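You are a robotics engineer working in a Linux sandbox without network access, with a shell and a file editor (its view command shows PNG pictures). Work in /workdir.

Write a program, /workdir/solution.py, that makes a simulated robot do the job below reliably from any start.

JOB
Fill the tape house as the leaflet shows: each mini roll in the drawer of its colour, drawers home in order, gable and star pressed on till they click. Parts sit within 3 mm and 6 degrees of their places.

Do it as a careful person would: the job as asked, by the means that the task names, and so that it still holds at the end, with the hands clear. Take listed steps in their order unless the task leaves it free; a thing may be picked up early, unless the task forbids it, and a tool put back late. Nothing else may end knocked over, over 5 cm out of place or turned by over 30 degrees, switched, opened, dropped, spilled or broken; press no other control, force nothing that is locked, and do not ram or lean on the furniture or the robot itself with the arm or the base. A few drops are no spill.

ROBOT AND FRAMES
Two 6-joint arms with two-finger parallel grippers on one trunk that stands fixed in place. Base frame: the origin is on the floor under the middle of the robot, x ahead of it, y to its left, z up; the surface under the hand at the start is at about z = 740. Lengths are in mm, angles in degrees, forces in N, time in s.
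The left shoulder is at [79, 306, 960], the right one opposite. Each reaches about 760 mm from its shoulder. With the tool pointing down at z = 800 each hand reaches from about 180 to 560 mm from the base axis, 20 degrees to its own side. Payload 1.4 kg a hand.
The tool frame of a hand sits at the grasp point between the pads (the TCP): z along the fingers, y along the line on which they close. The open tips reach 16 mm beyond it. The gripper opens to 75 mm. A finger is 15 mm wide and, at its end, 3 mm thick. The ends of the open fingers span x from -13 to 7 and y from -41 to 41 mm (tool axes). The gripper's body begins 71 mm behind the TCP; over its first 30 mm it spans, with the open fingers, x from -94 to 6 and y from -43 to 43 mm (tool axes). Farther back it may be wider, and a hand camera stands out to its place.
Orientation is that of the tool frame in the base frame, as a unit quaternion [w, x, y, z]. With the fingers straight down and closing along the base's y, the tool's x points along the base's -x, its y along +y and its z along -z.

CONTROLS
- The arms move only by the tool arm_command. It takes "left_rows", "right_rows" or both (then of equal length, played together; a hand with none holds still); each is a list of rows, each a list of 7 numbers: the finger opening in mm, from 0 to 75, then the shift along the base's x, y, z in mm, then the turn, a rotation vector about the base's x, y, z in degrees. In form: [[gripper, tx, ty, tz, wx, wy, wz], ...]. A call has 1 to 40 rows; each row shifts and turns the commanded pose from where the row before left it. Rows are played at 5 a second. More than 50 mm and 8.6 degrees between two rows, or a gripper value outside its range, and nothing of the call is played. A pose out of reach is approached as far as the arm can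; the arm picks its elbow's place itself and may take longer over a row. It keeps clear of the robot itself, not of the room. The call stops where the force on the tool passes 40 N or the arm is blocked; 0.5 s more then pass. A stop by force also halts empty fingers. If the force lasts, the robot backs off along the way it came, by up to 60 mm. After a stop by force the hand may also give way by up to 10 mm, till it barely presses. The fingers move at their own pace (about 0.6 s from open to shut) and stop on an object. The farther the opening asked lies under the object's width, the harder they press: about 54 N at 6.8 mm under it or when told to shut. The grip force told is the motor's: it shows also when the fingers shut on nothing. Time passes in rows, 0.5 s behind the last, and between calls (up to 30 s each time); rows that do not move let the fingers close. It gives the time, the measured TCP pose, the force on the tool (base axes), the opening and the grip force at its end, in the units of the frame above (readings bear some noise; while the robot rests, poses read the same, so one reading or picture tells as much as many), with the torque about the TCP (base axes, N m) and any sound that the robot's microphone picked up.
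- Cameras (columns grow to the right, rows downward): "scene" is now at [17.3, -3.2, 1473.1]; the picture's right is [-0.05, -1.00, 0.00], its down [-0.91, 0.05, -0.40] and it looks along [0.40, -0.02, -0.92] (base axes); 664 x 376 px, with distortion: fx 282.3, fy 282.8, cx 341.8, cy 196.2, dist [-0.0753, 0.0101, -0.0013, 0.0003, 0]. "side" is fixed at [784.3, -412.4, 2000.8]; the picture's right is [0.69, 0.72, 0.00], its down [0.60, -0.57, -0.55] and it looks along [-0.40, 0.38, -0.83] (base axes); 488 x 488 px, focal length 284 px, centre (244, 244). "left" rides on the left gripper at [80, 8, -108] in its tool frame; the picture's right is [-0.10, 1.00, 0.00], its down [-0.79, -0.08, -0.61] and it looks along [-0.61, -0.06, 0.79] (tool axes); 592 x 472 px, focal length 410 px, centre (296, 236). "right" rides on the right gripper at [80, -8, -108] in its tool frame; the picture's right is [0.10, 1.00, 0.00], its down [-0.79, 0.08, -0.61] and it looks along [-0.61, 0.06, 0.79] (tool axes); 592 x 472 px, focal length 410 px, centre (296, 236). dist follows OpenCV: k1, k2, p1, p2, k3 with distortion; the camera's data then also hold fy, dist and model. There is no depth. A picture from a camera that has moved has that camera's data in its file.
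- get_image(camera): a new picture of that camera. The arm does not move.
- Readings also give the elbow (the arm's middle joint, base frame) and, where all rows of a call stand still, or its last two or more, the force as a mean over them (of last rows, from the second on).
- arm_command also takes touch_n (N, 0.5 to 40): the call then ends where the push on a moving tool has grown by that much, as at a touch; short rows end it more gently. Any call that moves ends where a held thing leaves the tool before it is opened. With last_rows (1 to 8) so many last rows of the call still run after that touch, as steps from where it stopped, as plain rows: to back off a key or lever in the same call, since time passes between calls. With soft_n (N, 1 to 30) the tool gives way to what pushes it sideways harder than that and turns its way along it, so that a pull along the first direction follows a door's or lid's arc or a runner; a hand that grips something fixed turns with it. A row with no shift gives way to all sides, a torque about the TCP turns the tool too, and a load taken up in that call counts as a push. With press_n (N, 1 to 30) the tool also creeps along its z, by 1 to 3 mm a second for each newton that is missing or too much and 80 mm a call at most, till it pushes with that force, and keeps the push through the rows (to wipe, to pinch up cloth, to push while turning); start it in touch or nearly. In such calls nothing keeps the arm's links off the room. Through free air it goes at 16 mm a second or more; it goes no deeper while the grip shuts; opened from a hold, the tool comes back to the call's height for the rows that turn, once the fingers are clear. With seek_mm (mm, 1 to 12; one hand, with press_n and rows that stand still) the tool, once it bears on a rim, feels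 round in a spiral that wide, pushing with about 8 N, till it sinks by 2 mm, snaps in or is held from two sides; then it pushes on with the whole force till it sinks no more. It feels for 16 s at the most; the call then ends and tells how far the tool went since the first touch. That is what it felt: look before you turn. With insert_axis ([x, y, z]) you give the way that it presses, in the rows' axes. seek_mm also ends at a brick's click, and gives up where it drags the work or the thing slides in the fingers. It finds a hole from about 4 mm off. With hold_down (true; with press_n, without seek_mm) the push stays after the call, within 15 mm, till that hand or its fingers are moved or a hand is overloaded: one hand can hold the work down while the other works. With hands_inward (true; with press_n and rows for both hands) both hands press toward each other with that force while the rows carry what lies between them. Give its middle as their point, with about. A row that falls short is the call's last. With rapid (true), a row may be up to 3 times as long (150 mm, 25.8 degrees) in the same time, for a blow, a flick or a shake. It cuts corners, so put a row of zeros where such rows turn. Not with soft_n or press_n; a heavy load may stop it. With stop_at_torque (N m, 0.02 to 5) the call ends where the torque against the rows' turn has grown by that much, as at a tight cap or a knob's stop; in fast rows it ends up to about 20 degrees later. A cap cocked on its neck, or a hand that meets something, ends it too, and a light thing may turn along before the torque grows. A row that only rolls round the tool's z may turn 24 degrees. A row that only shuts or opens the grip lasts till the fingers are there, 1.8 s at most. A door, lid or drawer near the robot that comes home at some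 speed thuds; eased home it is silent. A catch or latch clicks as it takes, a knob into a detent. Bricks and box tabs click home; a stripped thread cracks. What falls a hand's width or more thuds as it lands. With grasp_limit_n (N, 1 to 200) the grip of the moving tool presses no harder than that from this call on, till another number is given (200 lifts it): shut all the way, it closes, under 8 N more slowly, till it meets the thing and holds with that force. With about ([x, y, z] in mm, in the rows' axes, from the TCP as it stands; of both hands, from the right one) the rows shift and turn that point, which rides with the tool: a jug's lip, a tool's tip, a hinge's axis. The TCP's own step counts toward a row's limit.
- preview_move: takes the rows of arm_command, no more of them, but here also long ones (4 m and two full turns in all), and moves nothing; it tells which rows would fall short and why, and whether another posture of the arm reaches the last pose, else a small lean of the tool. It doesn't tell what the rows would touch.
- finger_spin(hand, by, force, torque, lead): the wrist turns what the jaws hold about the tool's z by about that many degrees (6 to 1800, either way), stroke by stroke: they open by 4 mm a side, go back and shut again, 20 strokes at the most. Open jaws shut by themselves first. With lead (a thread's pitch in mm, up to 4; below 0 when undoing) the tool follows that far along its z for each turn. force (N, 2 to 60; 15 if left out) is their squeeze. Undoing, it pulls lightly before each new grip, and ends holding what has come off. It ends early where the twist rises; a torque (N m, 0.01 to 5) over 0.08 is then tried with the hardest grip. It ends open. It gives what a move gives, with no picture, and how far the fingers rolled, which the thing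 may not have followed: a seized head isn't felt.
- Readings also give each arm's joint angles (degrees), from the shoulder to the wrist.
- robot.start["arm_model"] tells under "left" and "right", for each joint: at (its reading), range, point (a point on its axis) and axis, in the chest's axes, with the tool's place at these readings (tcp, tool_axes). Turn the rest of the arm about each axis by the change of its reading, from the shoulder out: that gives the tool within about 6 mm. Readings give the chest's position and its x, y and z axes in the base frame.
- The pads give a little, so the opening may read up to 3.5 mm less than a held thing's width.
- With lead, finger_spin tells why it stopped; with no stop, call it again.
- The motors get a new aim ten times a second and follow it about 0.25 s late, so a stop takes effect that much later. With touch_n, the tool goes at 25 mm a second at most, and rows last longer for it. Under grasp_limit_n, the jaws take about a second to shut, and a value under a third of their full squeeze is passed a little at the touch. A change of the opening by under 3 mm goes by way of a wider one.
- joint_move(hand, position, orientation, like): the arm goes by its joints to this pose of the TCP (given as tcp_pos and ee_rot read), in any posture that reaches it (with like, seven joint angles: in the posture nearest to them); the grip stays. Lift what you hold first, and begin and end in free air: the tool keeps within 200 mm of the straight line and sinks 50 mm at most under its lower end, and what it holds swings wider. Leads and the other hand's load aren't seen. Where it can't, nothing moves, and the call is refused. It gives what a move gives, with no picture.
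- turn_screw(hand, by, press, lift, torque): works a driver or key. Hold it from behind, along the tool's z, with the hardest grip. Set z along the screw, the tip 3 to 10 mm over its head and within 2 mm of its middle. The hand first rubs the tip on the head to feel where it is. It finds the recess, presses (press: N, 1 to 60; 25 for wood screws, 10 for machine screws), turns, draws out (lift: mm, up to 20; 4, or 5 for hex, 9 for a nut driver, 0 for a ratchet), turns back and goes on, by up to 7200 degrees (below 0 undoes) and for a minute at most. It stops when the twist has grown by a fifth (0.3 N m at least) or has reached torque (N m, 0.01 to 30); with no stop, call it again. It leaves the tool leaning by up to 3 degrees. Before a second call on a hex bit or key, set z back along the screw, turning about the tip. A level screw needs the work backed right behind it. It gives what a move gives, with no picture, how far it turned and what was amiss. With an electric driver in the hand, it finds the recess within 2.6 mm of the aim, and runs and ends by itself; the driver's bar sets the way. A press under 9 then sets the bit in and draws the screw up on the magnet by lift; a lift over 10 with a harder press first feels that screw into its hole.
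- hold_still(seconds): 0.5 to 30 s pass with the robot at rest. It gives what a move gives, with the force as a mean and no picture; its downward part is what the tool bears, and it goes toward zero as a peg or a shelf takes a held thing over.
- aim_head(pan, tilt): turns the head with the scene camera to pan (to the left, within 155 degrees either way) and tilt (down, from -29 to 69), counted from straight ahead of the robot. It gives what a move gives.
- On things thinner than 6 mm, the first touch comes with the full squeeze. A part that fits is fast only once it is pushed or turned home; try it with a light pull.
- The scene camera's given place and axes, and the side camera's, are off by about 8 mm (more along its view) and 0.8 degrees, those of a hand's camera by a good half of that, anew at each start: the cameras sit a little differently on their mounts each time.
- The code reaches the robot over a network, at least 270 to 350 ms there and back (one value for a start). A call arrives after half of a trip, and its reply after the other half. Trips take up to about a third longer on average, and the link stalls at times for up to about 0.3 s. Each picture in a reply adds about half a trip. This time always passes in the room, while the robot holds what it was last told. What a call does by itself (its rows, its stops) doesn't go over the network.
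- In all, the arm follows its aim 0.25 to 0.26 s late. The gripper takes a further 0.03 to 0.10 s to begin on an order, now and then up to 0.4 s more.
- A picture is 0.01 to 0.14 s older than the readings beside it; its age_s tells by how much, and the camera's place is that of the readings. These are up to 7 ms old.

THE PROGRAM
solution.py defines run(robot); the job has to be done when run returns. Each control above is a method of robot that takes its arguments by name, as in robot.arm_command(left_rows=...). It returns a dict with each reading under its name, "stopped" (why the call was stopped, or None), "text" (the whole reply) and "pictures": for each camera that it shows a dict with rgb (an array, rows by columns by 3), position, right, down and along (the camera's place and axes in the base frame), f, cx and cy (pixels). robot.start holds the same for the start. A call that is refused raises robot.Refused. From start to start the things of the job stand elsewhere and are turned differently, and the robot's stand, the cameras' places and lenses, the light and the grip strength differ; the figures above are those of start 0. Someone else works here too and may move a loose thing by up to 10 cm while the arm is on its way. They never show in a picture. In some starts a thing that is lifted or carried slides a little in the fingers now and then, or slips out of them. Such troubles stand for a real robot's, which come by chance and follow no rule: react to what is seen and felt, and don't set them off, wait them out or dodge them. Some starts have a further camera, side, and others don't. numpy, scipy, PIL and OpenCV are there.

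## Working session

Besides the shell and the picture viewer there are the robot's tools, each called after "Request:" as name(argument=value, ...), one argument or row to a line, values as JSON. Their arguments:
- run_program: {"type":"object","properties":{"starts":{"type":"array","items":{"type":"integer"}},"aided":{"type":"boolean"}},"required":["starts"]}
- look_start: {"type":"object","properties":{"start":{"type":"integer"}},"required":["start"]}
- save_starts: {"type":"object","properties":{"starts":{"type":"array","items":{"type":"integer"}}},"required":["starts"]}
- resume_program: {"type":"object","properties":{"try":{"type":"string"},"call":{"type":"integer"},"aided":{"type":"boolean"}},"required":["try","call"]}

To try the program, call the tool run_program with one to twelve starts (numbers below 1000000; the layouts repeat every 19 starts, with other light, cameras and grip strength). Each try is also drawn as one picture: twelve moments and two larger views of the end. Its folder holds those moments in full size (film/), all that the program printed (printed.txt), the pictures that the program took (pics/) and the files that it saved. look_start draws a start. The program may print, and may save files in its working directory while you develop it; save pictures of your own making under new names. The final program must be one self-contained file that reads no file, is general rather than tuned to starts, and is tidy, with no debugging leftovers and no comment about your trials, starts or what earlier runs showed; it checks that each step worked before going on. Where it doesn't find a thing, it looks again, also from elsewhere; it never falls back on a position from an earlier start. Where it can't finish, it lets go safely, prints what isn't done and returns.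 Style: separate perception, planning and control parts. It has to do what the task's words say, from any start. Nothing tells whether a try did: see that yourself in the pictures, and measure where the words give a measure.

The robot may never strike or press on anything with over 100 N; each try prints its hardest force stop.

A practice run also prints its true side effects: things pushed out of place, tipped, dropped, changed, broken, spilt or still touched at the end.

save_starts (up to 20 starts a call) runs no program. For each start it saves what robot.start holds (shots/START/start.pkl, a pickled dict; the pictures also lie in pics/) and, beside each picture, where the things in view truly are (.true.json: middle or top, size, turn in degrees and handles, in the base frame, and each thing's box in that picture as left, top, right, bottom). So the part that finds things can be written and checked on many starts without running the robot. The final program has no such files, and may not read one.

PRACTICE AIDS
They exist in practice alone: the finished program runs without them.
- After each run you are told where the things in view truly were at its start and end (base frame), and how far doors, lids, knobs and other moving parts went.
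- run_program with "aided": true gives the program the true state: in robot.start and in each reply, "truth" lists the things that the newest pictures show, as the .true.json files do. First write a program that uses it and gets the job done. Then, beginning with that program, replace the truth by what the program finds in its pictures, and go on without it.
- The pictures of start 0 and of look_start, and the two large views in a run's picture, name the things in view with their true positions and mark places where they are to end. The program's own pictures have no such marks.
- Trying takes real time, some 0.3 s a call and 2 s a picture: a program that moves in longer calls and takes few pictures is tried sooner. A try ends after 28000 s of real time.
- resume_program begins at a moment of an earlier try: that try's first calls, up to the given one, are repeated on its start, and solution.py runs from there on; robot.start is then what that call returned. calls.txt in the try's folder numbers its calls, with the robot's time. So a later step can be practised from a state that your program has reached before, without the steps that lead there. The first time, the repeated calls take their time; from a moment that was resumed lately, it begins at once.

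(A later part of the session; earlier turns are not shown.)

```bash
cd /workdir/dev
grep -h '!!' -B6 ../runs/011_start{12,0}/notes.txt | cut -c1-150; cat > g2.py <<'E'
# joint-level log straight from rows (no perception replay)
from lib import *
from replay import entries
rows=[]
for run in sys.argv[1:]:
    E=entries(run);st=E[0][2];C={h:Chain(s,np.round(st['chest position'])) for h,s in(('left',1),('right',-1))}
    rd=lambda d,h:C[h].sharpen(np.delete(d[h+'_joint angles'],2),d[h+'_tcp_pos'])
    J={h:rd(st,h) for h in C};T={h:C[h].tool(J[h]) for h in C};A={h:J[h] for h in C}
    for i,(n,k,d) in enumerate(E[1:],1):
        if n!='arm_command': continue
        for h in C:
            if h+'_rows' in k:
                aims=[A[h]]
                for r in k[h+'_rows']:
                    S=from_step(r[1:]);T[h]=pose(T[h][:3,3]+S[:3,3],S[:3,:3]@T[h][:3,:3]);aims.append(C[h].solve(T[h]))
                q=rd(d,h);rows.append(dict(run=run[-12:],n=i,h=h,aims=np.array(aims),q0=J[h],q1=q,load=C[h].loads(q),F=d[h+'_ft_force'],M=d[h+'_wrist_torque'],t=d['t'],w=d[h+'_gripper_width']));A[h]=aims[-1]
                if d['stopped'] or 'commanded pose is now' in d['text']: T[h]=C[h].tool(q);A[h]=q
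            J[h]=rd(d,h)
pickle.dump(rows,open('g2.pkl','wb'));print(len(rows))
E
python3 g2.py ../runs/011_*; cat > g5.py <<'E'
from lib import *
import matplotlib;matplotlib.use('Agg')
E
python3 g5.py 2>&1 | tail -1; python3 - <<'E'
import pickle,numpy as np
np.set_printoptions(precision=2,suppress=True,linewidth=220,floatmode='fixed',sign=' ')
R=pickle.load(open('g2.pkl','rb'))
for r in R:
    if r['run'].endswith('18') and r['n']>45:
        a=r['aims'];print(r['n'],r['h'][0],'%2d'%(len(a)-1),'lag0',a[0]-r['q0'],'dq',(r['q1']-r['q0']).clip(-9,9),'lag1',a[-1]-r['q1'])
E
```

```text
[58 109]    see red drawer 0.65/0.90 m0 [-0.3  0.   0.2  0.1 -0.1  0. ]
[59 112]    str err [-0.3 -0.1  2.1 -0.2  0.1 -0.1] w47.4
[59 112] release right 68.0
[61 114]    str err [ 0.7 -0.8  0.4 -0.3 -0.3  0.1] w67.2
[62 114]    see red drawer 0.76/1.00 m0
[62 114] slide house Move(right c5 w56 tilt30 -> [435.  20.] yaw0 [])
[64 120] !! the house does not show where it should
--
[104 186]    str err [ 1.2  1.1  0.4  0.2 -0.2  0. ] w33.9
[104 186] release right 55.0
[106 189]    str err [-0.1  0.5 -0.   0.2 -0.  -0.3] w55.0
[107 189]    see yellow roll 0.57/1.00 m0
[107 189] carry_out red drawer Move(right c23 w48 tilt0 -> [332.  17.] yaw-2 [])
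[107 189] pick right red drawer Grasp(w48 tilt0)
[109 197] !! the red drawer does not show where it should
210
ModuleNotFoundError: No module named 'matplotlib'
46 r  1 lag0 [ 0.62  0.63  0.06 -1.15  0.40  0.42] dq [ 0.03 -0.03  0.03 -0.53 -0.01  0.01] lag1 [ 0.59  0.66  0.03 -0.61  0.41  0.41]
47 r  4 lag0 [ 0.59  0.66  0.03 -0.61  0.41  0.41] dq [-0.32  0.81 -8.39  7.81 -0.39 -0.20] lag1 [-0.19  1.09 -0.97  0.67 -0.22 -0.35]
49 r 16 lag0 [-0.19  1.09 -0.97  0.67 -0.22 -0.35] dq [-9.00 -9.00  9.00  9.00  9.00  9.00] lag1 [-0.08 -0.68  0.59  0.26  0.40  0.54]
50 l 15 lag0 [-0.21 -0.46 -0.03 -0.04  0.13 -0.33] dq [ 9.00  9.00  3.91 -9.00 -1.50 -9.00] lag1 [ 0.23  0.51 -0.76  0.13 -0.13 -0.52]
52 l  5 lag0 [ 0.23  0.51 -0.76  0.13 -0.13 -0.52] dq [ 0.21  4.42  1.18 -5.22  0.69  0.60] lag1 [ 0.26  0.67  0.56 -0.54  0.32  0.07]
54 l  2 lag0 [ 0.26  0.67  0.56 -0.54  0.32  0.07] dq [-0.10 -0.29 -0.28 -0.19 -0.50 -0.60] lag1 [ 0.40 -0.92 -0.42 -0.37 -0.32 -0.24]
56 l  1 lag0 [ 0.40 -0.92 -0.42 -0.37 -0.32 -0.24] dq [ 0.21 -0.18 -0.19 -0.36 -0.09  0.01] lag1 [ 0.19 -0.74 -0.23 -0.01 -0.23 -0.24]
57 l  3 lag0 [ 0.19 -0.74 -0.23 -0.01 -0.23 -0.24] dq [-0.34 -1.59 -0.52  2.38  0.42  0.19] lag1 [-0.18 -0.98 -0.61  0.35  0.20  0.34]
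59 l  7 lag0 [-0.18 -0.98 -0.61  0.35  0.20  0.34] dq [-9.00 -9.00  9.00 -7.76 -0.83 -9.00] lag1 [-0.29 -0.70  0.21 -0.21 -0.35 -0.41]
61 l  4 lag0 [-0.29 -0.70  0.21 -0.21 -0.35 -0.41] dq [-0.13  2.17  0.39 -2.29  0.42 -0.10] lag1 [-0.22  1.10  0.42 -0.97  0.29 -0.42]
62 l  1 lag0 [-0.22  1.10  0.42 -0.97  0.29 -0.42] dq [ 0.02  0.23  0.04 -0.44  0.00  0.01] lag1 [-0.24  0.87  0.38 -0.53  0.29 -0.43]
63 l  4 lag0 [-0.24  0.87  0.38 -0.53  0.29 -0.43] dq [-0.20 -5.68 -2.00  7.65 -0.32 -0.51] lag1 [-0.12 -0.80 -0.42  0.28 -0.30 -0.03]
65 l 20 lag0 [-0.12 -0.80 -0.42  0.28 -0.30 -0.03] dq [-9.00 -9.00 -9.00  9.00  1.91  9.00] lag1 [-0.44 -0.46 -0.60  0.13 -0.04  0.43]
66 r 12 lag0 [ 0.01 -0.59  0.29  0.27  0.40  0.54] dq [ 9.00  9.00 -9.00 -9.00  0.43  9.00] lag1 [ 0.31  0.57 -0.51 -0.27  0.29  0.38]
68 r  2 lag0 [ 0.31  0.57 -0.51 -0.27  0.29  0.38] dq [-0.75  0.08 -0.49  0.82 -0.48 -0.61] lag1 [-0.34 -1.47 -0.46  0.23 -0.35 -0.59]
70 r  4 lag0 [-0.34 -1.47 -0.46  0.23 -0.35 -0.59] dq [ 0.06  2.18  1.53 -4.06  0.57 -0.30] lag1 [-0.41  0.90  0.31 -0.31  0.16 -0.33]
72 r  2 lag0 [-0.41  0.90  0.31 -0.31  0.16 -0.33] dq [-0.15 -0.06 -0.68  0.86 -0.48  0.30] lag1 [-0.29 -0.97 -0.32 -0.21 -0.47  0.36]
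74 r  1 lag0 [-0.29 -0.97 -0.32 -0.21 -0.47  0.36] dq [-0.09 -0.08 -0.14  0.04 -0.20 -0.01] lag1 [-0.20 -0.89 -0.18 -0.25 -0.26  0.37]
75 r  3 lag0 [-0.20 -0.89 -0.18 -0.25 -0.26  0.37] dq [ 0.33 -1.19 -0.74  1.96  0.49 -0.19] lag1 [ 0.18 -1.19 -0.43  0.49  0.13 -0.35]
77 r  6 lag0 [ 0.18 -1.19 -0.43  0.49  0.13 -0.35] dq [-9.00 -9.00  9.00 -9.00 -0.31 -9.00] lag1 [-0.29 -1.45  0.89  0.02 -0.38 -0.20]
79 r  3 lag0 [-0.29 -1.45  0.89  0.02 -0.38 -0.20] dq [ 0.35  1.57  0.51 -2.08  0.53  0.29] lag1 [ 0.23  0.74  1.24 -1.15  0.30  0.63]
80 r  1 lag0 [ 0.23  0.74  1.24 -1.15  0.30  0.63] dq [ 0.03  0.59  0.10 -0.65  0.09  0.31] lag1 [ 0.20  0.15  1.13 -0.51  0.21  0.32]
81 r  3 lag0 [ 0.20  0.15  1.13 -0.51  0.21  0.32] dq [-0.29 -3.42 -1.52  4.99 -0.30 -0.20] lag1 [-0.22 -1.05 -0.18  0.22 -0.32 -0.36]
83 r  9 lag0 [-0.22 -1.05 -0.18  0.22 -0.32 -0.36] dq [ 9.00  9.00 -9.00  9.00  9.00  9.00] lag1 [ 0.15  0.90 -0.69  0.03  0.50  0.38]
85 r  2 lag0 [ 0.15  0.90 -0.69  0.03  0.50  0.38] dq [-0.51 -0.10  0.49 -1.01  0.20 -0.80] lag1 [-0.49 -1.26  0.41 -0.40  0.36 -0.45]
87 r  5 lag0 [-0.49 -1.26  0.41 -0.40  0.36 -0.45] dq [-0.32  3.38  1.52 -5.17 -0.29  0.29] lag1 [-0.22  0.95  0.07  0.11 -0.45  0.30]
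89 r  2 lag0 [-0.22  0.95  0.07  0.11 -0.45  0.30] dq [ 0.31 -0.05 -0.60  0.78  0.09 -0.20] lag1 [ 0.20 -1.12 -0.76  0.44  0.56 -0.44]
91 r  1 lag0 [ 0.20 -1.12 -0.76  0.44  0.56 -0.44] dq [ 0.01 -0.24 -0.40 -0.18  0.10 -0.30] lag1 [ 0.18 -0.88 -0.36  0.62  0.45 -0.14]
92 r  3 lag0 [ 0.18 -0.88 -0.36  0.62  0.45 -0.14] dq [-0.29 -1.01 -0.44  1.97 -0.27  0.31] lag1 [-0.22 -1.34 -0.63  0.31 -0.35  0.24]
94 r 19 lag0 [-0.22 -1.34 -0.63  0.31 -0.35  0.24] dq [-9.00 -9.00  9.00 -9.00 -9.00 -9.00] lag1 [-0.23  0.66 -1.08  1.09 -0.43 -0.54]
96 r  4 lag0 [-0.23  0.66 -1.08  1.09 -0.43 -0.54] dq [ 0.33  2.20 -0.44 -1.44  0.31 -0.11] lag1 [ 0.18  1.02 -0.43 -0.99  0.45 -0.45]
97 r  1 lag0 [ 0.18  1.02 -0.43 -0.99  0.45 -0.45] dq [-0.07 -0.08 -0.02  0.08  0.03  0.09] lag1 [ 0.25  1.10 -0.41 -1.07  0.42 -0.54]
98 r  4 lag0 [ 0.25  1.10 -0.41 -1.07  0.42 -0.54] dq [-0.34 -5.02 -1.41  6.77 -0.45 -0.58] lag1 [-0.10 -1.24 -0.22  0.16 -0.17  0.04]
100 r 17 lag0 [-0.10 -1.24 -0.22  0.16 -0.17  0.04] dq [-9.00 -9.00 -9.00  9.00  9.00  9.00] lag1 [-0.47 -0.29 -0.87  0.21  0.23  0.20]
101 l 14 lag0 [-0.23 -0.28 -0.16  0.10  0.05  0.34] dq [ 3.52  9.00 -9.00 -9.00 -0.81 -9.00] lag1 [-0.22  1.11 -1.60  0.65 -0.32 -0.35]
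103 l  4 lag0 [-0.22  1.11 -1.60  0.65 -0.32 -0.35] dq [ 0.17  1.65  2.26 -3.78  0.60  0.38] lag1 [ 0.14  0.49  1.04 -1.04  0.45  0.35]
105 l  3 lag0 [ 0.14  0.49  1.04 -1.04  0.45  0.35] dq [ 0.11  1.14 -2.71  1.23 -0.50  0.41] lag1 [ 0.43  0.40  0.25 -0.18 -0.17  0.30]
107 l  1 lag0 [ 0.43  0.40  0.25 -0.18 -0.17  0.30] dq [ 0.15  0.22 -0.40  0.19  0.08 -0.00] lag1 [ 0.27  0.19  0.65 -0.37 -0.25  0.30]
108 l  3 lag0 [ 0.27  0.19  0.65 -0.37 -0.25  0.30] dq [-0.34 -0.60 -2.42  2.87  0.01 -0.21] lag1 [-0.17 -1.48  0.79 -0.52 -0.32 -0.35]
110 l 19 lag0 [-0.17 -1.48  0.79 -0.52 -0.32 -0.35] dq [ 9.00 -9.00  9.00 -9.00 -2.11  0.61] lag1 [ 0.19  0.65  0.80 -0.43 -0.10  0.31]
112 l  5 lag0 [ 0.19  0.65  0.80 -0.43 -0.10  0.31] dq [-0.41  1.81  1.01 -2.40  0.55  0.10] lag1 [-0.13  0.78  0.88 -1.01  0.13  0.44]
114 l  2 lag0 [-0.13  0.78  0.88 -1.01  0.13  0.44] dq [ 0.33 -0.18  0.16 -0.25 -0.12 -0.21] lag1 [ 0.39 -0.98  0.95 -0.91 -0.87 -0.33]
116 l  2 lag0 [ 0.39 -0.98  0.95 -0.91 -0.87 -0.33] dq [ 0.06 -0.34  0.61 -0.78 -0.22  0.41] lag1 [ 0.38 -0.61  0.32 -0.13 -0.71  0.26]
118 l  2 lag0 [ 0.38 -0.61  0.32 -0.13 -0.71  0.26] dq [ 0.17  0.43 -0.77  0.91 -0.29 -0.40] lag1 [ 0.28  0.80 -0.31 -0.00 -0.47 -0.34]
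120 l  1 lag0 [ 0.28  0.80 -0.31 -0.00 -0.47 -0.34] dq [-0.00  0.01 -0.20 -0.01  0.00  0.10] lag1 [ 0.28  0.79 -0.10  0.00 -0.47 -0.44]
121 l  3 lag0 [ 0.28  0.79 -0.10  0.00 -0.47 -0.44] dq [-0.45 -1.90 -0.94  2.87  0.32 -0.51] lag1 [-0.10 -1.01 -0.63  0.50  0.30 -0.09]
```

```bash
cd /workdir/dev; cat > g3.py <<'E'
from lib import *
from replay import entries
np.set_printoptions(precision=2,suppress=True,linewidth=220,floatmode='fixed',sign=' ')
R={(r['run'],r['n']):r for r in pickle.load(open('g2.pkl','rb'))}
for run in sys.argv[1:]:
  E=entries(run);M={}
  for i,(n,k,d) in enumerate(E[1:],1):
    if n=='get_image' and (run[-12:],i-1) in R and i>45:
        r=R[run[-12:],i-1];h=k['camera'];p=d['pictures'][h];c=Chain(1 if h=='left' else -1,(0,0,960))
        C=pose(p['position'],np.c_[p['right'],p['down'],p['along']]);q=c.solve(C@inverse(c.mount))
        print(i,h[0],'%2d'%(len(r['aims'])-1),'lag',r['aims'][-1]-r['q1'],'creep',q-r['q1'],(c.tool(q)-c.tool(r['q1']))[:3,3],'last',(r['aims'][-1]-r['aims'][-2])[1:4])
E
python3 g3.py ../runs/011_start18; python3 - <<'E'
from replay import *
E=entries('../runs/011_start18')
for i in(105,107,108): print(E[i][1],E[i][2]['text'])
E
```

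```text
48 r  4 lag [-0.19  1.09 -0.97  0.67 -0.22 -0.35] creep [ 0.01  0.11 -0.23  0.06  0.03  0.04] [ 0.25  0.29  0.05] last [ 0.33 -1.85  1.53]
51 l 15 lag [ 0.23  0.51 -0.76  0.13 -0.13 -0.52] creep [ 0.09  0.00 -0.05  0.03  0.05  0.11] [-0.06 -0.48  0.20] last [ 1.66 -0.62 -1.03]
53 l  5 lag [ 0.26  0.67  0.56 -0.54  0.32  0.07] creep [-0.03  0.04 -0.07  0.03  0.04  0.00] [ 0.32  0.11  0.03] last [ 0.55  0.10 -0.65]
55 l  2 lag [ 0.40 -0.92 -0.42 -0.37 -0.32 -0.24] creep [ 0.11 -0.10 -0.01 -0.00  0.08  0.13] [ 0.04 -0.66  0.66] last [-0.14  0.00  0.00]
58 l  3 lag [-0.18 -0.98 -0.61  0.35  0.20  0.34] creep [ 0.00  0.06 -0.05 -0.02  0.08  0.02] [ 0.32  0.02 -0.11] last [-0.42 -0.13  0.56]
60 l  7 lag [-0.29 -0.70  0.21 -0.21 -0.35 -0.41] creep [ 0.02  0.03 -0.03  0.02  0.02  0.11] [-0.05 -0.02 -0.07] last [-0.60  2.00 -1.25]
64 l  4 lag [-0.12 -0.80 -0.42  0.28 -0.30 -0.03] creep [ 0.11  0.04 -0.06  0.02  0.06  0.13] [ 0.05 -0.44  0.04] last [-0.90 -0.35  1.25]
67 r 12 lag [ 0.31  0.57 -0.51 -0.27  0.29  0.38] creep [ 0.01  0.26 -0.19 -0.05 -0.04 -0.06] [ 0.29  0.48 -1.10] last [ 2.19 -1.70 -0.52]
69 r  2 lag [-0.34 -1.47 -0.46  0.23 -0.35 -0.59] creep [ 0.01  0.01  0.02 -0.09 -0.00  0.01] [ 0.08  0.21 -0.20] last [-0.19 -0.15  0.27]
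71 r  4 lag [-0.41  0.90  0.31 -0.31  0.16 -0.33] creep [-0.01  0.10 -0.10 -0.02 -0.03 -0.03] [ 0.24  0.29 -0.34] last [ 0.37  0.17 -0.63]
73 r  2 lag [-0.29 -0.97 -0.32 -0.21 -0.47  0.36] creep [ 0.02  0.07 -0.10 -0.00  0.03  0.03] [ 0.30  0.37 -0.13] last [ 0.00 -0.15  0.07]
76 r  3 lag [ 0.18 -1.19 -0.43  0.49  0.13 -0.35] creep [-0.01 -0.07 -0.04 -0.08 -0.03  0.02] [ 0.57  0.61  0.59] last [-0.35 -0.14  0.50]
78 r  6 lag [-0.29 -1.45  0.89  0.02 -0.38 -0.20] creep [ 0.05  0.03 -0.02 -0.03  0.01  0.04] [ 0.04  0.33 -0.12] last [-1.59  3.90 -2.36]
82 r  3 lag [-0.22 -1.05 -0.18  0.22 -0.32 -0.36] creep [ 0.07  0.02  0.01 -0.09 -0.03  0.07] [ 0.02  0.55 -0.15] last [-0.88 -0.29  1.18]
84 r  9 lag [ 0.15  0.90 -0.69  0.03  0.50  0.38] creep [ 0.00  0.08 -0.11 -0.06  0.02  0.00] [ 0.39  0.49 -0.09] last [ 4.92 -8.18  6.04]
86 r  2 lag [-0.49 -1.26  0.41 -0.40  0.36 -0.45] creep [-0.01  0.00 -0.03 -0.05 -0.02  0.00] [ 0.25  0.27  0.09] last [-0.13  0.10 -0.45]
88 r  5 lag [-0.22  0.95  0.07  0.11 -0.45  0.30] creep [ 0.04  0.14 -0.04 -0.10  0.02 -0.04] [-0.14  0.29 -0.90] last [ 0.43  0.07 -0.55]
90 r  2 lag [ 0.20 -1.12 -0.76  0.44  0.56 -0.44] creep [-0.01  0.02  0.00 -0.18  0.02 -0.04] [ 0.41  0.41 -0.13] last [-0.03 -0.33  0.35]
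93 r  3 lag [-0.22 -1.34 -0.63  0.31 -0.35  0.24] creep [ 0.01  0.04 -0.05 -0.08 -0.01 -0.07] [ 0.19  0.42 -0.09] last [-0.32 -0.12  0.45]
95 r 19 lag [-0.23  0.66 -1.08  1.09 -0.43 -0.54] creep [ 0.00  0.06 -0.11  0.01  0.04  0.00] [ 0.46  0.30  0.02] last [ 0.39 -0.85  2.21]
99 r  4 lag [-0.10 -1.24 -0.22  0.16 -0.17  0.04] creep [ 0.04  0.08 -0.05 -0.02  0.03  0.04] [-0.05  0.30 -0.30] last [-0.86 -0.23  1.10]
102 l 14 lag [-0.22  1.11 -1.60  0.65 -0.32 -0.35] creep [ 0.06 -0.04 -0.21 -0.11  0.08  0.09] [ 1.58 -0.06  1.34] last [ 4.51 -6.88  2.40]
104 l  4 lag [ 0.14  0.49  1.04 -1.04  0.45  0.35] creep [-0.03 -0.08  0.00  0.07  0.02  0.03] [-0.10  0.29  0.71] last [ 0.20  0.37 -0.69]
106 l  3 lag [ 0.43  0.40  0.25 -0.18 -0.17  0.30] creep [ 0.04 -0.01 -0.01 -0.03  0.10  0.11] [ 0.16 -0.06  0.20] last [ 0.12 -0.45  0.14]
109 l  3 lag [-0.17 -1.48  0.79 -0.52 -0.32 -0.35] creep [ 0.05 -0.08  0.02 -0.05  0.04  0.12] [ 0.37 -0.32  0.62] last [-0.21 -0.27  0.48]
111 l 19 lag [ 0.19  0.65  0.80 -0.43 -0.10  0.31] creep [ 0.05  0.09 -0.06  0.01  0.05  0.10] [-0.10 -0.16 -0.30] last [ 2.20  1.43 -3.62]
113 l  5 lag [-0.13  0.78  0.88 -1.01  0.13  0.44] creep [ 0.05  0.09 -0.13  0.03  0.04  0.11] [ 0.06 -0.52 -0.06] last [ 0.21  0.14 -0.36]
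115 l  2 lag [ 0.39 -0.98  0.95 -0.91 -0.87 -0.33] creep [-0.02  0.05 -0.19  0.14 -0.01  0.06] [ 0.34 -0.34  0.35] last [-0.10  0.23 -0.34]
117 l  2 lag [ 0.38 -0.61  0.32 -0.13 -0.71  0.26] creep [ 0.04  0.06 -0.12  0.08  0.10  0.12] [ 0.10 -0.18  0.09] last [ 0.07  0.14 -0.21]
119 l  2 lag [ 0.28  0.80 -0.31 -0.00 -0.47 -0.34] creep [-0.02  0.06 -0.12  0.06  0.09  0.11] [ 0.47 -0.01  0.13] last [ 0.14 -0.19  0.19]
122 l  3 lag [-0.10 -1.01 -0.63  0.50  0.30 -0.09] creep [ 0.04  0.03 -0.12  0.12  0.01  0.13] [-0.14 -0.24  0.26] last [-0.48 -0.25  0.73]
{'left_rows': [[55.0, 0.47943526313588336, 2.193123018242261, 2.0172417374802762, -1.11386351292681, 0.0730563270539371, 0.6062534951465934], [55.0, 4.3991974628710295, -7.626446589495288, 1.905380133935978, 0.029381018712576524, -0.4117811899573596, -0.655500173508096], [55.0, 1.3888023357287693, -0.5065901396847607, 0.9663902583189383, 0.02859561772316143, -0.20160530835177232, -0.014538237125590308]]} t: 175.3
left_tcp_pos: [570.1, 430.7, 760.0]
left_ee_rot: [-0.003, 0.618, 0.785, 0.026]
left_ft_force: [-8.2, -1.0, 0.7]
left_wrist_torque: [0.03, -0.02, -0.03]
left_gripper_width: 54.7
left_grip_force: 0.0
left_joint angles: [-8.9, 71.9, 0.0, 41.8, 64.3, 92.2, -85.4]
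left_elbow: [324.2, 342.2, 1042.8]
right_tcp_pos: [252.2, -335.1, 1005.8]
right_ee_rot: [0.002, 0.136, 0.991, -0.012]
right_ft_force: [0.1, -0.2, -1.7]
right_wrist_torque: [0.01, 0.01, 0.03]
right_gripper_width: 75.2
right_grip_force: 0.0
right_joint angles: [-10.3, -7.2, 0.0, 105.4, 81.5, 91.4, 5.3]
right_elbow: [47.0, -296.8, 1224.6]
left joints allow a turn about the tool's z of: [30.0, -20.0]
chest position: [0.0, 0.2, 960.1]
chest axes: [[1.0, 0.0, 0.0], [0.0, 1.0, 0.0], [0.0, 0.0, 1.0]]
{'left_rows': [[0.0, 0.0, 0.0, 0.0, 0.0, 0.0, 0.0]], 'grasp_limit_n': 25.0} t: 178.1
left_tcp_pos: [570.8, 429.6, 759.9]
left_ee_rot: [-0.003, 0.619, 0.785, 0.026]
left_ft_force: [-1.0, 1.9, 1.0]
left_mean force: [-0.29, 0.41, 0.64]
left_wrist_torque: [0.02, 0.02, -0.03]
left_gripper_width: 34.1
left_grip_force: 20.8
left_joint angles: [-8.8, 72.1, 0.0, 41.4, 64.5, 92.3, -85.4]
left_elbow: [327.4, 341.7, 1041.5]
right_tcp_pos: [252.2, -335.3, 1006.0]
right_ee_rot: [0.002, 0.136, 0.991, -0.012]
right_ft_force: [-0.1, 1.0, -1.1]
right_mean force: [0.04, 0.39, -1.55]
right_wrist_torque: [0.03, -0.07, 0.03]
right_gripper_width: 75.2
right_grip_force: 0.1
right_joint angles: [-10.4, -7.2, 0.0, 105.3, 81.5, 91.4, 5.3]
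right_elbow: [47.0, -296.8, 1224.6]
left joints allow a turn about the tool's z of: [30.0, -20.0]
chest position: [0.0, 0.2, 960.1]
chest axes: [[1.0, 0.0, 0.0], [0.0, 1.0, 0.0], [0.0, 0.0, 1.0]]
{'left_rows': [[0.0, 6.1945055802248135, 8.126281986739684, 20.896781990292197, 0.25323296135495255, -1.7790432132108411, -0.06504381510977929], [0.0, -0.1801562380088626, -0.029360108430864784, 6.002802086150609, -5.5794031356364196e-05, 0.00034235714136058914, -1.088210700385863e-15], [0.0, -0.09247431029086783, -0.015070562125515607, 3.0010865039895407, -3.108416039615332e-05, 0.00019073517428987353, 1.1773595553299692e-15]]} t: 179.5
left_tcp_pos: [571.8, 433.0, 775.7]
left_ee_rot: [-0.002, 0.618, 0.785, 0.027]
left_ft_force: [-7.7, -1.5, -1.4]
left_wrist_torque: [0.0, -0.09, 0.05]
left_gripper_width: 34.1
left_grip_force: 20.4
left_joint angles: [-9.1, 71.5, 0.0, 39.0, 67.4, 92.3, -85.6]
left_elbow: [328.1, 344.6, 1044.5]
right_tcp_pos: [252.3, -335.3, 1006.1]
right_ee_rot: [0.002, 0.136, 0.991, -0.012]
right_ft_force: [-0.2, -0.5, -1.6]
right_wrist_torque: [0.0, -0.03, 0.03]
right_gripper_width: 75.2
right_grip_force: 0.1
right_joint angles: [-10.4, -7.2, 0.0, 105.3, 81.5, 91.4, 5.3]
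right_elbow: [47.0, -296.8, 1224.6]
left joints allow a turn about the tool's z of: [30.0, -10.0]
chest position: [0.0, 0.2, 960.1]
chest axes: [[1.0, 0.0, 0.0], [0.0, 1.0, 0.0], [0.0, 0.0, 1.0]]
```

```bash
cd /workdir/dev; python3 g2.py ../runs/011_* ../runs/010_* ../runs/009_*; cat > g5.py <<'E'
from lib import *
np.set_printoptions(precision=2,suppress=True,linewidth=220,floatmode='fixed',sign=' ')
R=pickle.load(open('g2.pkl','rb'))
keys=sorted({(r['run'],r['h']) for r in R})
def fit(off,label,slow=None):
    X=[];Y=[];Jn=[];SP=[]
    for r in R:
        a=r['aims']
        if len(a)<4 or np.isnan(a).any(): continue
        c=Chain(1 if r['h']=='left' else -1,(0,0,960));f=c.frames(r['q1']);Jm=np.linalg.inv(step_map(pose(-f[-1][:3,3]))@c.twists(f))
        last=a[-1]-a[-2];prev=a[-2]-a[-3]
        for j in range(6):
            if abs(last[j])>.1 and last[j]*prev[j]>0 and abs(r['q1'][j]-r['q0'][j])>.8:
                x=np.zeros(36+6*len(keys));s=np.sign(last[j]);x[6*j:6*j+6]=s,s*abs(r['load'][j]),r['load'][j],1,s*np.log(abs(last[j])),0
                if off: k=36+6*keys.index((r['run'],r['h']));x[k:k+6]=Jm[j]
                X.append(x);Y.append(a[-1,j]-r['q1'][j]);Jn.append(j);SP.append(abs(last[j]))
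    X,Y,Jn,SP=map(np.array,(X,Y,Jn,SP));lam=np.r_[np.full(36,1e-2),np.tile([.2**2/4]*3+[.2**2/.1]*3,len(keys))]
    w=np.linalg.solve(X.T@X+np.diag(lam),X.T@Y);e=Y-X@w;print(label)
    for j in range(6): print('  J%d'%(j+1),(Jn==j).sum(),w[6*j:6*j+5],'rms %.2f'%e[Jn==j].std(),['%.2f'%e[(Jn==j)&(SP>lo)&(SP<hi)].std() for lo,hi in((0,.3),(.3,1),(1,3),(3,99))])
    if off:
        for k,o in list(zip(keys,w[36:].reshape(-1,6)))[-8:]: print(k,o)
fit(0,'no offsets');fit(1,'offsets')
E
python3 g5.py
```

```text
604
no offsets
  J1 364 [ 0.25  0.00  0.00 -0.00 -0.01] rms 0.18 ['0.17', '0.17', '0.18', '0.20']
  J2 418 [-0.02  0.11 -0.05  0.20  0.01] rms 0.53 ['0.29', '0.81', '0.35', '0.27']
  J3 419 [ 0.59 -0.02  0.07 -0.38  0.12] rms 0.43 ['0.56', '0.36', '0.44', '0.46']
  J4 446 [ 0.49  0.16  1.35 -0.47  0.26] rms 1.09 ['0.51', '1.61', '0.77', '0.45']
  J5 186 [ 0.41  0.12 -0.17  0.00  0.05] rms 0.17 ['0.22', '0.15', '0.17', '0.13']
  J6 350 [ 0.41  0.00 -0.00 -0.01  0.01] rms 0.22 ['0.19', '0.27', '0.21', '0.22']
offsets
  J1 364 [ 0.26  0.00  0.00 -0.03 -0.01] rms 0.17 ['0.17', '0.16', '0.17', '0.18']
  J2 418 [-0.06  0.11 -0.04  0.09  0.01] rms 0.52 ['0.28', '0.80', '0.34', '0.23']
  J3 419 [ 0.71 -0.04  0.13 -0.64  0.14] rms 0.40 ['0.52', '0.34', '0.40', '0.42']
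  J4 446 [ 0.49  0.11  0.91 -0.29  0.14] rms 1.02 ['0.65', '1.51', '0.72', '0.31']
  J5 186 [ 0.46 -0.26  0.22 -0.03  0.07] rms 0.19 ['0.21', '0.17', '0.21', '0.10']
  J6 350 [ 0.42 -0.00 -0.00 -0.12 -0.00] rms 0.21 ['0.22', '0.24', '0.20', '0.22']
('s/009_start7', 'left') [ 1.58 -0.54  0.74 -0.14 -0.39 -0.07]
('s/009_start7', 'right') [ 0.65 -0.20  0.54  0.01 -0.22 -0.09]
('s/009_start8', 'left') [-2.80  0.99 -1.33  0.17  0.81  0.17]
('s/009_start8', 'right') [ 0.40  0.38  0.04  0.05 -0.03 -0.04]
('s/009_start9', 'left') [ 0.31  0.78 -1.37 -0.03  0.04  0.06]
('s/009_start9', 'right') [ 0.21  0.34  0.11 -0.01 -0.02 -0.08]
('s/011_start0', 'left') [ 0.10  0.31 -1.47  0.15  0.08  0.02]
('s/011_start0', 'right') [ 0.17  0.17  0.04  0.08 -0.02 -0.05]
```

```bash
cd /workdir/dev; cat > e10.py <<'E'
def main(robot):
    W=World();L,R=[Arm(robot,h,W) for h in('left','right')]
    k=int(abs(robot.start['left_tcp_pos'][0])*10)%2;arm=(L,R)[k];s=arm.chain.side;rng=np.random.default_rng(int(robot.start['left_tcp_pos'][1]*10)%1000)
    out=[]
    for T in(pose([400,40*s,900])@pointing(0,40),pose([500,330*s,890])@pointing(30*s,5)):
        arm.straight(T,speed=150);home=arm.joints.copy()
        for i in range(90):
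            mode=i%6;q0=arm.joints.copy();a0=arm.aim.copy()
            d=rng.uniform(.1,1.2,6)*np.where(np.abs(q0-home)>1,np.sign(home-q0),rng.choice([-1,1],6));b=arm.drag(q0)*np.sign(d);g=q0+d
            aims={0:[g+b,g+b],1:[q0+b+d*f for f in(.33,.66,1,1)],2:[g+b*f for f in(2.4,-2,1.7,-1.4,1.1,-.8,.5,-.2,0)],
                  3:[g+b*f for f in(1.8,1.8,-1.5,-1.5,1.3,1.3,-1.1,-1.1,.9,.9,-.7,-.7,0)],4:[q0+b+d*f for f in np.linspace(.1,1,8)]+[g+b],5:[g+b,g+b,g]}[mode]
            arm.play(np.array(aims));q1=arm.joints.copy();arm.play([arm.aim]);out.append((mode,a0,q0,d,b,q1,arm.joints.copy(),arm.chain.loads(q0),s))
    pickle.dump(out,open('id.pkl','wb'))
E
sh mk.sh e10.py
```

```text
(no output)
```

Request:
run_program(
  starts=[12,18,14,16],
  aided=true,
)

```text
start 12: the program ran to its end; ended at 619 s after 362 calls; force stops 0; side effects: none; picture: runs/012_start12/film.png
truly, at the start (base frame, mm): plywood house middle [553.0, -28.0, 787.0], turned -89.0 degrees; little drawer middle [400.0, -19.0, 753.0], turned 14.0 degrees; mini roll middle [593.0, 472.0, 747.0], turned -64.0 degrees; little drawer middle [379.0, 139.0, 753.0], turned -177.0 degrees; mini roll middle [442.0, -235.0, 747.0], turned 165.0 degrees; little drawer middle [492.0, -404.0, 753.0], turned -35.0 degrees; mini roll middle [471.0, 248.0, 747.0], turned -126.0 degrees; little drawer middle [405.0, 390.0, 753.0], turned 60.0 degrees; mini roll middle [452.0, 121.0, 747.0], turned 170.0 degrees; little drawer middle [634.0, -252.0, 753.0], turned 175.0 degrees; mini roll middle [497.0, -313.0, 747.0], turned 110.0 degrees; little drawer middle [544.0, 200.0, 753.0], turned 98.0 degrees; mini roll middle [321.0, 218.0, 747.0], turned -54.0 degrees; little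 drawer middle [546.0, 335.0, 753.0], turned 133.0 degrees; mini roll middle [714.0, -552.0, 747.0], turned 146.0 degrees; little drawer middle [643.0, 76.0, 753.0], turned 91.0 degrees
truly, at the end (base frame, mm): plywood house middle [553.0, -28.0, 787.0], turned -89.0 degrees; little drawer middle [400.0, -19.0, 753.0], turned 14.0 degrees; mini roll middle [593.0, 472.0, 747.0], turned -64.0 degrees; little drawer middle [379.0, 139.0, 753.0], turned -177.0 degrees; mini roll middle [442.0, -235.0, 747.0], turned 165.0 degrees; little drawer middle [492.0, -404.0, 753.0], turned -35.0 degrees; mini roll middle [471.0, 248.0, 747.0], turned -126.0 degrees; little drawer middle [405.0, 390.0, 753.0], turned 60.0 degrees; mini roll middle [452.0, 121.0, 747.0], turned 170.0 degrees; little drawer middle [634.0, -252.0, 753.0], turned 175.0 degrees; mini roll middle [497.0, -313.0, 747.0], turned 110.0 degrees; little drawer middle [544.0, 200.0, 753.0], turned 98.0 degrees; mini roll middle [321.0, 218.0, 747.0], turned -54.0 degrees; little drawer middle [546.0, 335.0, 753.0], turned 133.0 degrees; mini roll middle [714.0, -552.0, 747.0], turned 146.0 degrees; little drawer middle [643.0, 76.0, 753.0], turned 91.0 degrees
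calls 362 t 618.2 cpu 2

start 18: the program ran to its end; ended at 590 s after 362 calls; force stops 0; side effects: none; picture: runs/012_start18/film.png
truly, at the start (base frame, mm): plywood house middle [546.0, -79.0, 787.0], turned -68.0 degrees; little drawer middle [401.0, 46.0, 753.0], turned 149.0 degrees; mini roll middle [573.0, 430.0, 747.0], turned 134.0 degrees; little drawer middle [372.0, 138.0, 753.0], turned 3.0 degrees; mini roll middle [405.0, -410.0, 747.0], turned 107.0 degrees; little drawer middle [650.0, -511.0, 753.0], turned 8.0 degrees; mini roll middle [325.0, -12.0, 747.0], turned -33.0 degrees; little drawer middle [561.0, 326.0, 753.0], turned 175.0 degrees; mini roll middle [611.0, 90.0, 747.0], turned 36.0 degrees; little drawer middle [326.0, -363.0, 753.0], turned -56.0 degrees; mini roll middle [506.0, -418.0, 747.0], turned 30.0 degrees; little drawer middle [490.0, 110.0, 753.0], turned 72.0 degrees; mini roll middle [499.0, 441.0, 747.0], turned -126.0 degrees; little drawer middle [284.0, 253.0, 753.0], turned 172.0 degrees; mini roll middle [430.0, -242.0, 747.0], turned -122.0 degrees; little drawer middle [671.0, -378.0, 753.0], turned 149.0 degrees
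truly, at the end (base frame, mm): plywood house middle [546.0, -79.0, 787.0], turned -68.0 degrees; little drawer middle [401.0, 46.0, 753.0], turned 149.0 degrees; mini roll middle [573.0, 430.0, 747.0], turned 134.0 degrees; little drawer middle [372.0, 138.0, 753.0], turned 3.0 degrees; mini roll middle [405.0, -410.0, 747.0], turned 107.0 degrees; little drawer middle [650.0, -511.0, 753.0], turned 8.0 degrees; mini roll middle [325.0, -12.0, 747.0], turned -33.0 degrees; little drawer middle [561.0, 326.0, 753.0], turned 175.0 degrees; mini roll middle [611.0, 90.0, 747.0], turned 36.0 degrees; little drawer middle [326.0, -363.0, 753.0], turned -56.0 degrees; mini roll middle [506.0, -418.0, 747.0], turned 30.0 degrees; little drawer middle [490.0, 110.0, 753.0], turned 72.0 degrees; mini roll middle [499.0, 441.0, 747.0], turned -126.0 degrees; little drawer middle [284.0, 253.0, 753.0], turned 172.0 degrees; mini roll middle [430.0, -242.0, 747.0], turned -122.0 degrees; little drawer middle [671.0, -378.0, 753.0], turned 149.0 degrees
calls 362 t 589.8 cpu 2

start 14: the program ran to its end; ended at 580 s after 362 calls; force stops 0; side effects: none; picture: runs/012_start14/film.png
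truly, at the start (base frame, mm): plywood house middle [538.0, -48.0, 787.0], turned -90.0 degrees; little drawer middle [420.0, -110.0, 753.0], turned 36.0 degrees; mini roll middle [551.0, 116.0, 747.0], turned 116.0 degrees; little drawer middle [499.0, 252.0, 753.0], turned -78.0 degrees; mini roll middle [245.0, -240.0, 747.0], turned 53.0 degrees; little drawer middle [551.0, -453.0, 753.0], turned 159.0 degrees; mini roll middle [656.0, -17.0, 747.0], turned -56.0 degrees; little drawer middle [413.0, 86.0, 753.0], turned 75.0 degrees; mini roll middle [423.0, -19.0, 747.0], turned 145.0 degrees; little drawer middle [462.0, -216.0, 753.0], turned -84.0 degrees; mini roll middle [714.0, -331.0, 747.0], turned -100.0 degrees; little drawer middle [599.0, 468.0, 753.0], turned -110.0 degrees; mini roll middle [443.0, 183.0, 747.0], turned 4.0 degrees; little drawer middle [296.0, 175.0, 753.0], turned -14.0 degrees; mini roll middle [382.0, -489.0, 747.0], turned 134.0 degrees; little drawer middle [570.0, -233.0, 753.0], turned 2.0 degrees
truly, at the end (base frame, mm): plywood house middle [538.0, -48.0, 787.0], turned -90.0 degrees; little drawer middle [420.0, -110.0, 753.0], turned 36.0 degrees; mini roll middle [551.0, 116.0, 747.0], turned 116.0 degrees; little drawer middle [499.0, 252.0, 753.0], turned -78.0 degrees; mini roll middle [245.0, -240.0, 747.0], turned 53.0 degrees; little drawer middle [551.0, -453.0, 753.0], turned 159.0 degrees; mini roll middle [656.0, -17.0, 747.0], turned -56.0 degrees; little drawer middle [413.0, 86.0, 753.0], turned 75.0 degrees; mini roll middle [423.0, -19.0, 747.0], turned 145.0 degrees; little drawer middle [462.0, -216.0, 753.0], turned -84.0 degrees; mini roll middle [714.0, -331.0, 747.0], turned -100.0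 degrees; little drawer middle [599.0, 468.0, 753.0], turned -110.0 degrees; mini roll middle [443.0, 183.0, 747.0], turned 4.0 degrees; little drawer middle [296.0, 175.0, 753.0], turned -14.0 degrees; mini roll middle [382.0, -489.0, 747.0], turned 134.0 degrees; little drawer middle [570.0, -233.0, 753.0], turned 2.0 degrees
calls 362 t 580.3 cpu 3

start 16: the program ran to its end; ended at 574 s after 362 calls; force stops 0; side effects: none; picture: runs/012_start16/film.png
truly, at the start (base frame, mm): plywood house middle [533.0, 36.0, 787.0], turned -90.0 degrees; little drawer middle [421.0, -328.0, 753.0], turned -132.0 degrees; mini roll middle [286.0, 476.0, 747.0], turned -157.0 degrees; little drawer middle [299.0, 142.0, 753.0], turned -161.0 degrees; mini roll middle [433.0, -143.0, 747.0], turned -153.0 degrees; little drawer middle [394.0, -468.0, 753.0], turned -107.0 degrees; mini roll middle [434.0, 137.0, 747.0], turned -175.0 degrees; little drawer middle [661.0, 5.0, 753.0], turned 138.0 degrees; mini roll middle [407.0, 71.0, 747.0], turned -125.0 degrees; little drawer middle [546.0, -438.0, 753.0], turned -167.0 degrees; mini roll middle [680.0, 150.0, 747.0], turned 25.0 degrees; little drawer middle [364.0, 368.0, 753.0], turned -92.0 degrees; mini roll middle [725.0, 265.0, 747.0], turned 125.0 degrees; little drawer middle [475.0, 440.0, 753.0], turned 60.0 degrees; mini roll middle [659.0, -183.0, 747.0], turned 6.0 degrees; little drawer middle [666.0, -263.0, 753.0], turned 158.0 degrees
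truly, at the end (base frame, mm): plywood house middle [533.0, 36.0, 787.0], turned -90.0 degrees; little drawer middle [421.0, -328.0, 753.0], turned -132.0 degrees; mini roll middle [286.0, 476.0, 747.0], turned -157.0 degrees; little drawer middle [299.0, 142.0, 753.0], turned -161.0 degrees; mini roll middle [433.0, -143.0, 747.0], turned -153.0 degrees; little drawer middle [394.0, -468.0, 753.0], turned -107.0 degrees; mini roll middle [434.0, 137.0, 747.0], turned -175.0 degrees; little drawer middle [661.0, 5.0, 753.0], turned 138.0 degrees; mini roll middle [407.0, 71.0, 747.0], turned -125.0 degrees; little drawer middle [546.0, -438.0, 753.0], turned -167.0 degrees; mini roll middle [680.0, 150.0, 747.0], turned 25.0 degrees; little drawer middle [364.0, 368.0, 753.0], turned -92.0 degrees; mini roll middle [725.0, 265.0, 747.0], turned 125.0 degrees; little drawer middle [475.0, 440.0, 753.0], turned 60.0 degrees; mini roll middle [659.0, -183.0, 747.0], turned 6.0 degrees; little drawer middle [666.0, -263.0, 753.0], turned 158.0 degrees
calls 362 t 573.4 cpu 3
```

```bash
cd /workdir/dev; cat > g6.py <<'E'
from lib import *
np.set_printoptions(precision=2,suppress=True,linewidth=220,floatmode='fixed',sign=' ')
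D=[pickle.load(open(f,'rb')) for f in sorted(glob.glob('../runs/012_*/id.pkl'))]
print([d[0][-1] for d in D])
for mode in range(6):
    print('mode',mode)
    for P in(0,1):
        E=[];S=[];C=[];Z=[]
        for d in D:
            r=[x for x in d[90*P:90*P+90] if x[0]==mode]
            e=np.array([x[6]-x[2]-x[3] for x in r]);s=np.array([np.sign(x[3]) for x in r]);c=np.array([x[6]-x[5] for x in r])
            E.append(e);S.append(s);C.append(c);ch=Chain(r[0][-1],(0,0,960));Z+=[(ch.tool(x[6])-ch.tool(x[2]+x[3]))[:3,3] for x in r]
        m=np.array([e.mean(0) for e in E]);E,S,C=map(np.vstack,(E,S,C));ov=(E*S).mean(0);off=(E-ov*S).mean(0)
        print('  over',ov,'off',off,'rms',(E-ov*S-off).std(0),'creep',np.sqrt((C**2).mean()).round(2),'xyz',np.mean(Z,0),np.std(Z,0))
E
python3 g6.py
```

```text
[-1, -1, 1, -1]
mode 0
  over [-0.04 -0.11  0.02  0.10  0.05  0.05] off [ 0.01 -0.02  0.14  0.04 -0.03 -0.00] rms [ 0.12  0.22  0.27  0.21  0.17  0.13] creep 0.03 xyz [-0.66 -0.22 -0.73] [ 1.19  1.27  1.49]
  over [-0.04 -0.21  0.02  0.13  0.10 -0.02] off [ 0.01  0.01  0.06  0.07  0.03 -0.03] rms [ 0.15  0.28  0.54  0.33  0.18  0.19] creep 0.04 xyz [-0.52  0.46 -0.22] [ 1.76  1.06  1.70]
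mode 1
  over [-0.01  0.01  0.20  0.11  0.01  0.06] off [ 0.03  0.00  0.09  0.07 -0.03 -0.00] rms [ 0.13  0.18  0.25  0.23  0.20  0.15] creep 0.02 xyz [-0.59  0.15 -0.50] [ 1.09  1.28  1.40]
  over [-0.02  0.05  0.04  0.11  0.04  0.02] off [ 0.01 -0.02  0.08  0.07  0.04 -0.03] rms [ 0.14  0.36  0.45  0.32  0.15  0.18] creep 0.02 xyz [-0.55  0.34 -0.08] [ 1.60  1.01  2.30]
mode 2
  over [-0.05  0.01 -0.04 -0.07 -0.00 -0.01] off [ 0.03  0.03  0.12  0.08 -0.02  0.02] rms [ 0.12  0.15  0.22  0.21  0.15  0.14] creep 0.02 xyz [-0.95 -0.07 -1.06] [ 0.74  0.91  0.89]
  over [-0.04 -0.14 -0.21 -0.09 -0.02 -0.04] off [ 0.01 -0.05  0.15  0.10  0.03 -0.08] rms [ 0.12  0.33  0.49  0.28  0.15  0.19] creep 0.02 xyz [-1.17  0.53 -0.38] [ 1.21  0.78  1.67]
mode 3
  over [-0.03 -0.07 -0.10 -0.12 -0.06 -0.00] off [ 0.01 -0.03  0.13  0.04 -0.05 -0.01] rms [ 0.11  0.19  0.29  0.20  0.15  0.16] creep 0.03 xyz [-0.83 -0.25 -0.70] [ 0.94  1.08  1.06]
  over [-0.04 -0.18 -0.38 -0.03 -0.06 -0.05] off [ 0.00 -0.03  0.20  0.02  0.04 -0.06] rms [ 0.14  0.37  0.63  0.39  0.14  0.19] creep 0.04 xyz [-1.35  0.47 -0.83] [ 1.61  1.00  1.86]
mode 4
  over [ 0.01  0.03  0.25  0.10  0.07  0.08] off [ 0.02  0.03  0.06  0.09 -0.02  0.03] rms [ 0.11  0.21  0.26  0.23  0.17  0.14] creep 0.02 xyz [-0.52  0.11 -0.56] [ 1.69  1.53  2.25]
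  over [-0.02 -0.09  0.07  0.11  0.08  0.01] off [ 0.02 -0.01  0.11  0.00  0.02 -0.08] rms [ 0.13  0.35  0.54  0.31  0.19  0.21] creep 0.03 xyz [-0.41  0.38 -0.36] [ 2.13  0.82  1.95]
mode 5
  over [-0.10 -0.17 -0.01  0.05 -0.01 -0.02] off [ 0.01 -0.03  0.15  0.04 -0.02 -0.02] rms [ 0.12  0.16  0.25  0.25  0.18  0.17] creep 0.03 xyz [-0.84 -0.41 -1.05] [ 1.09  1.15  1.79]
  over [-0.12 -0.22 -0.05  0.01 -0.01 -0.01] off [ 0.01 -0.02  0.07  0.05  0.02 -0.07] rms [ 0.15  0.25  0.45  0.30  0.14  0.19] creep 0.03 xyz [-0.55  0.65 -0.02] [ 1.29  1.25  2.11]
```

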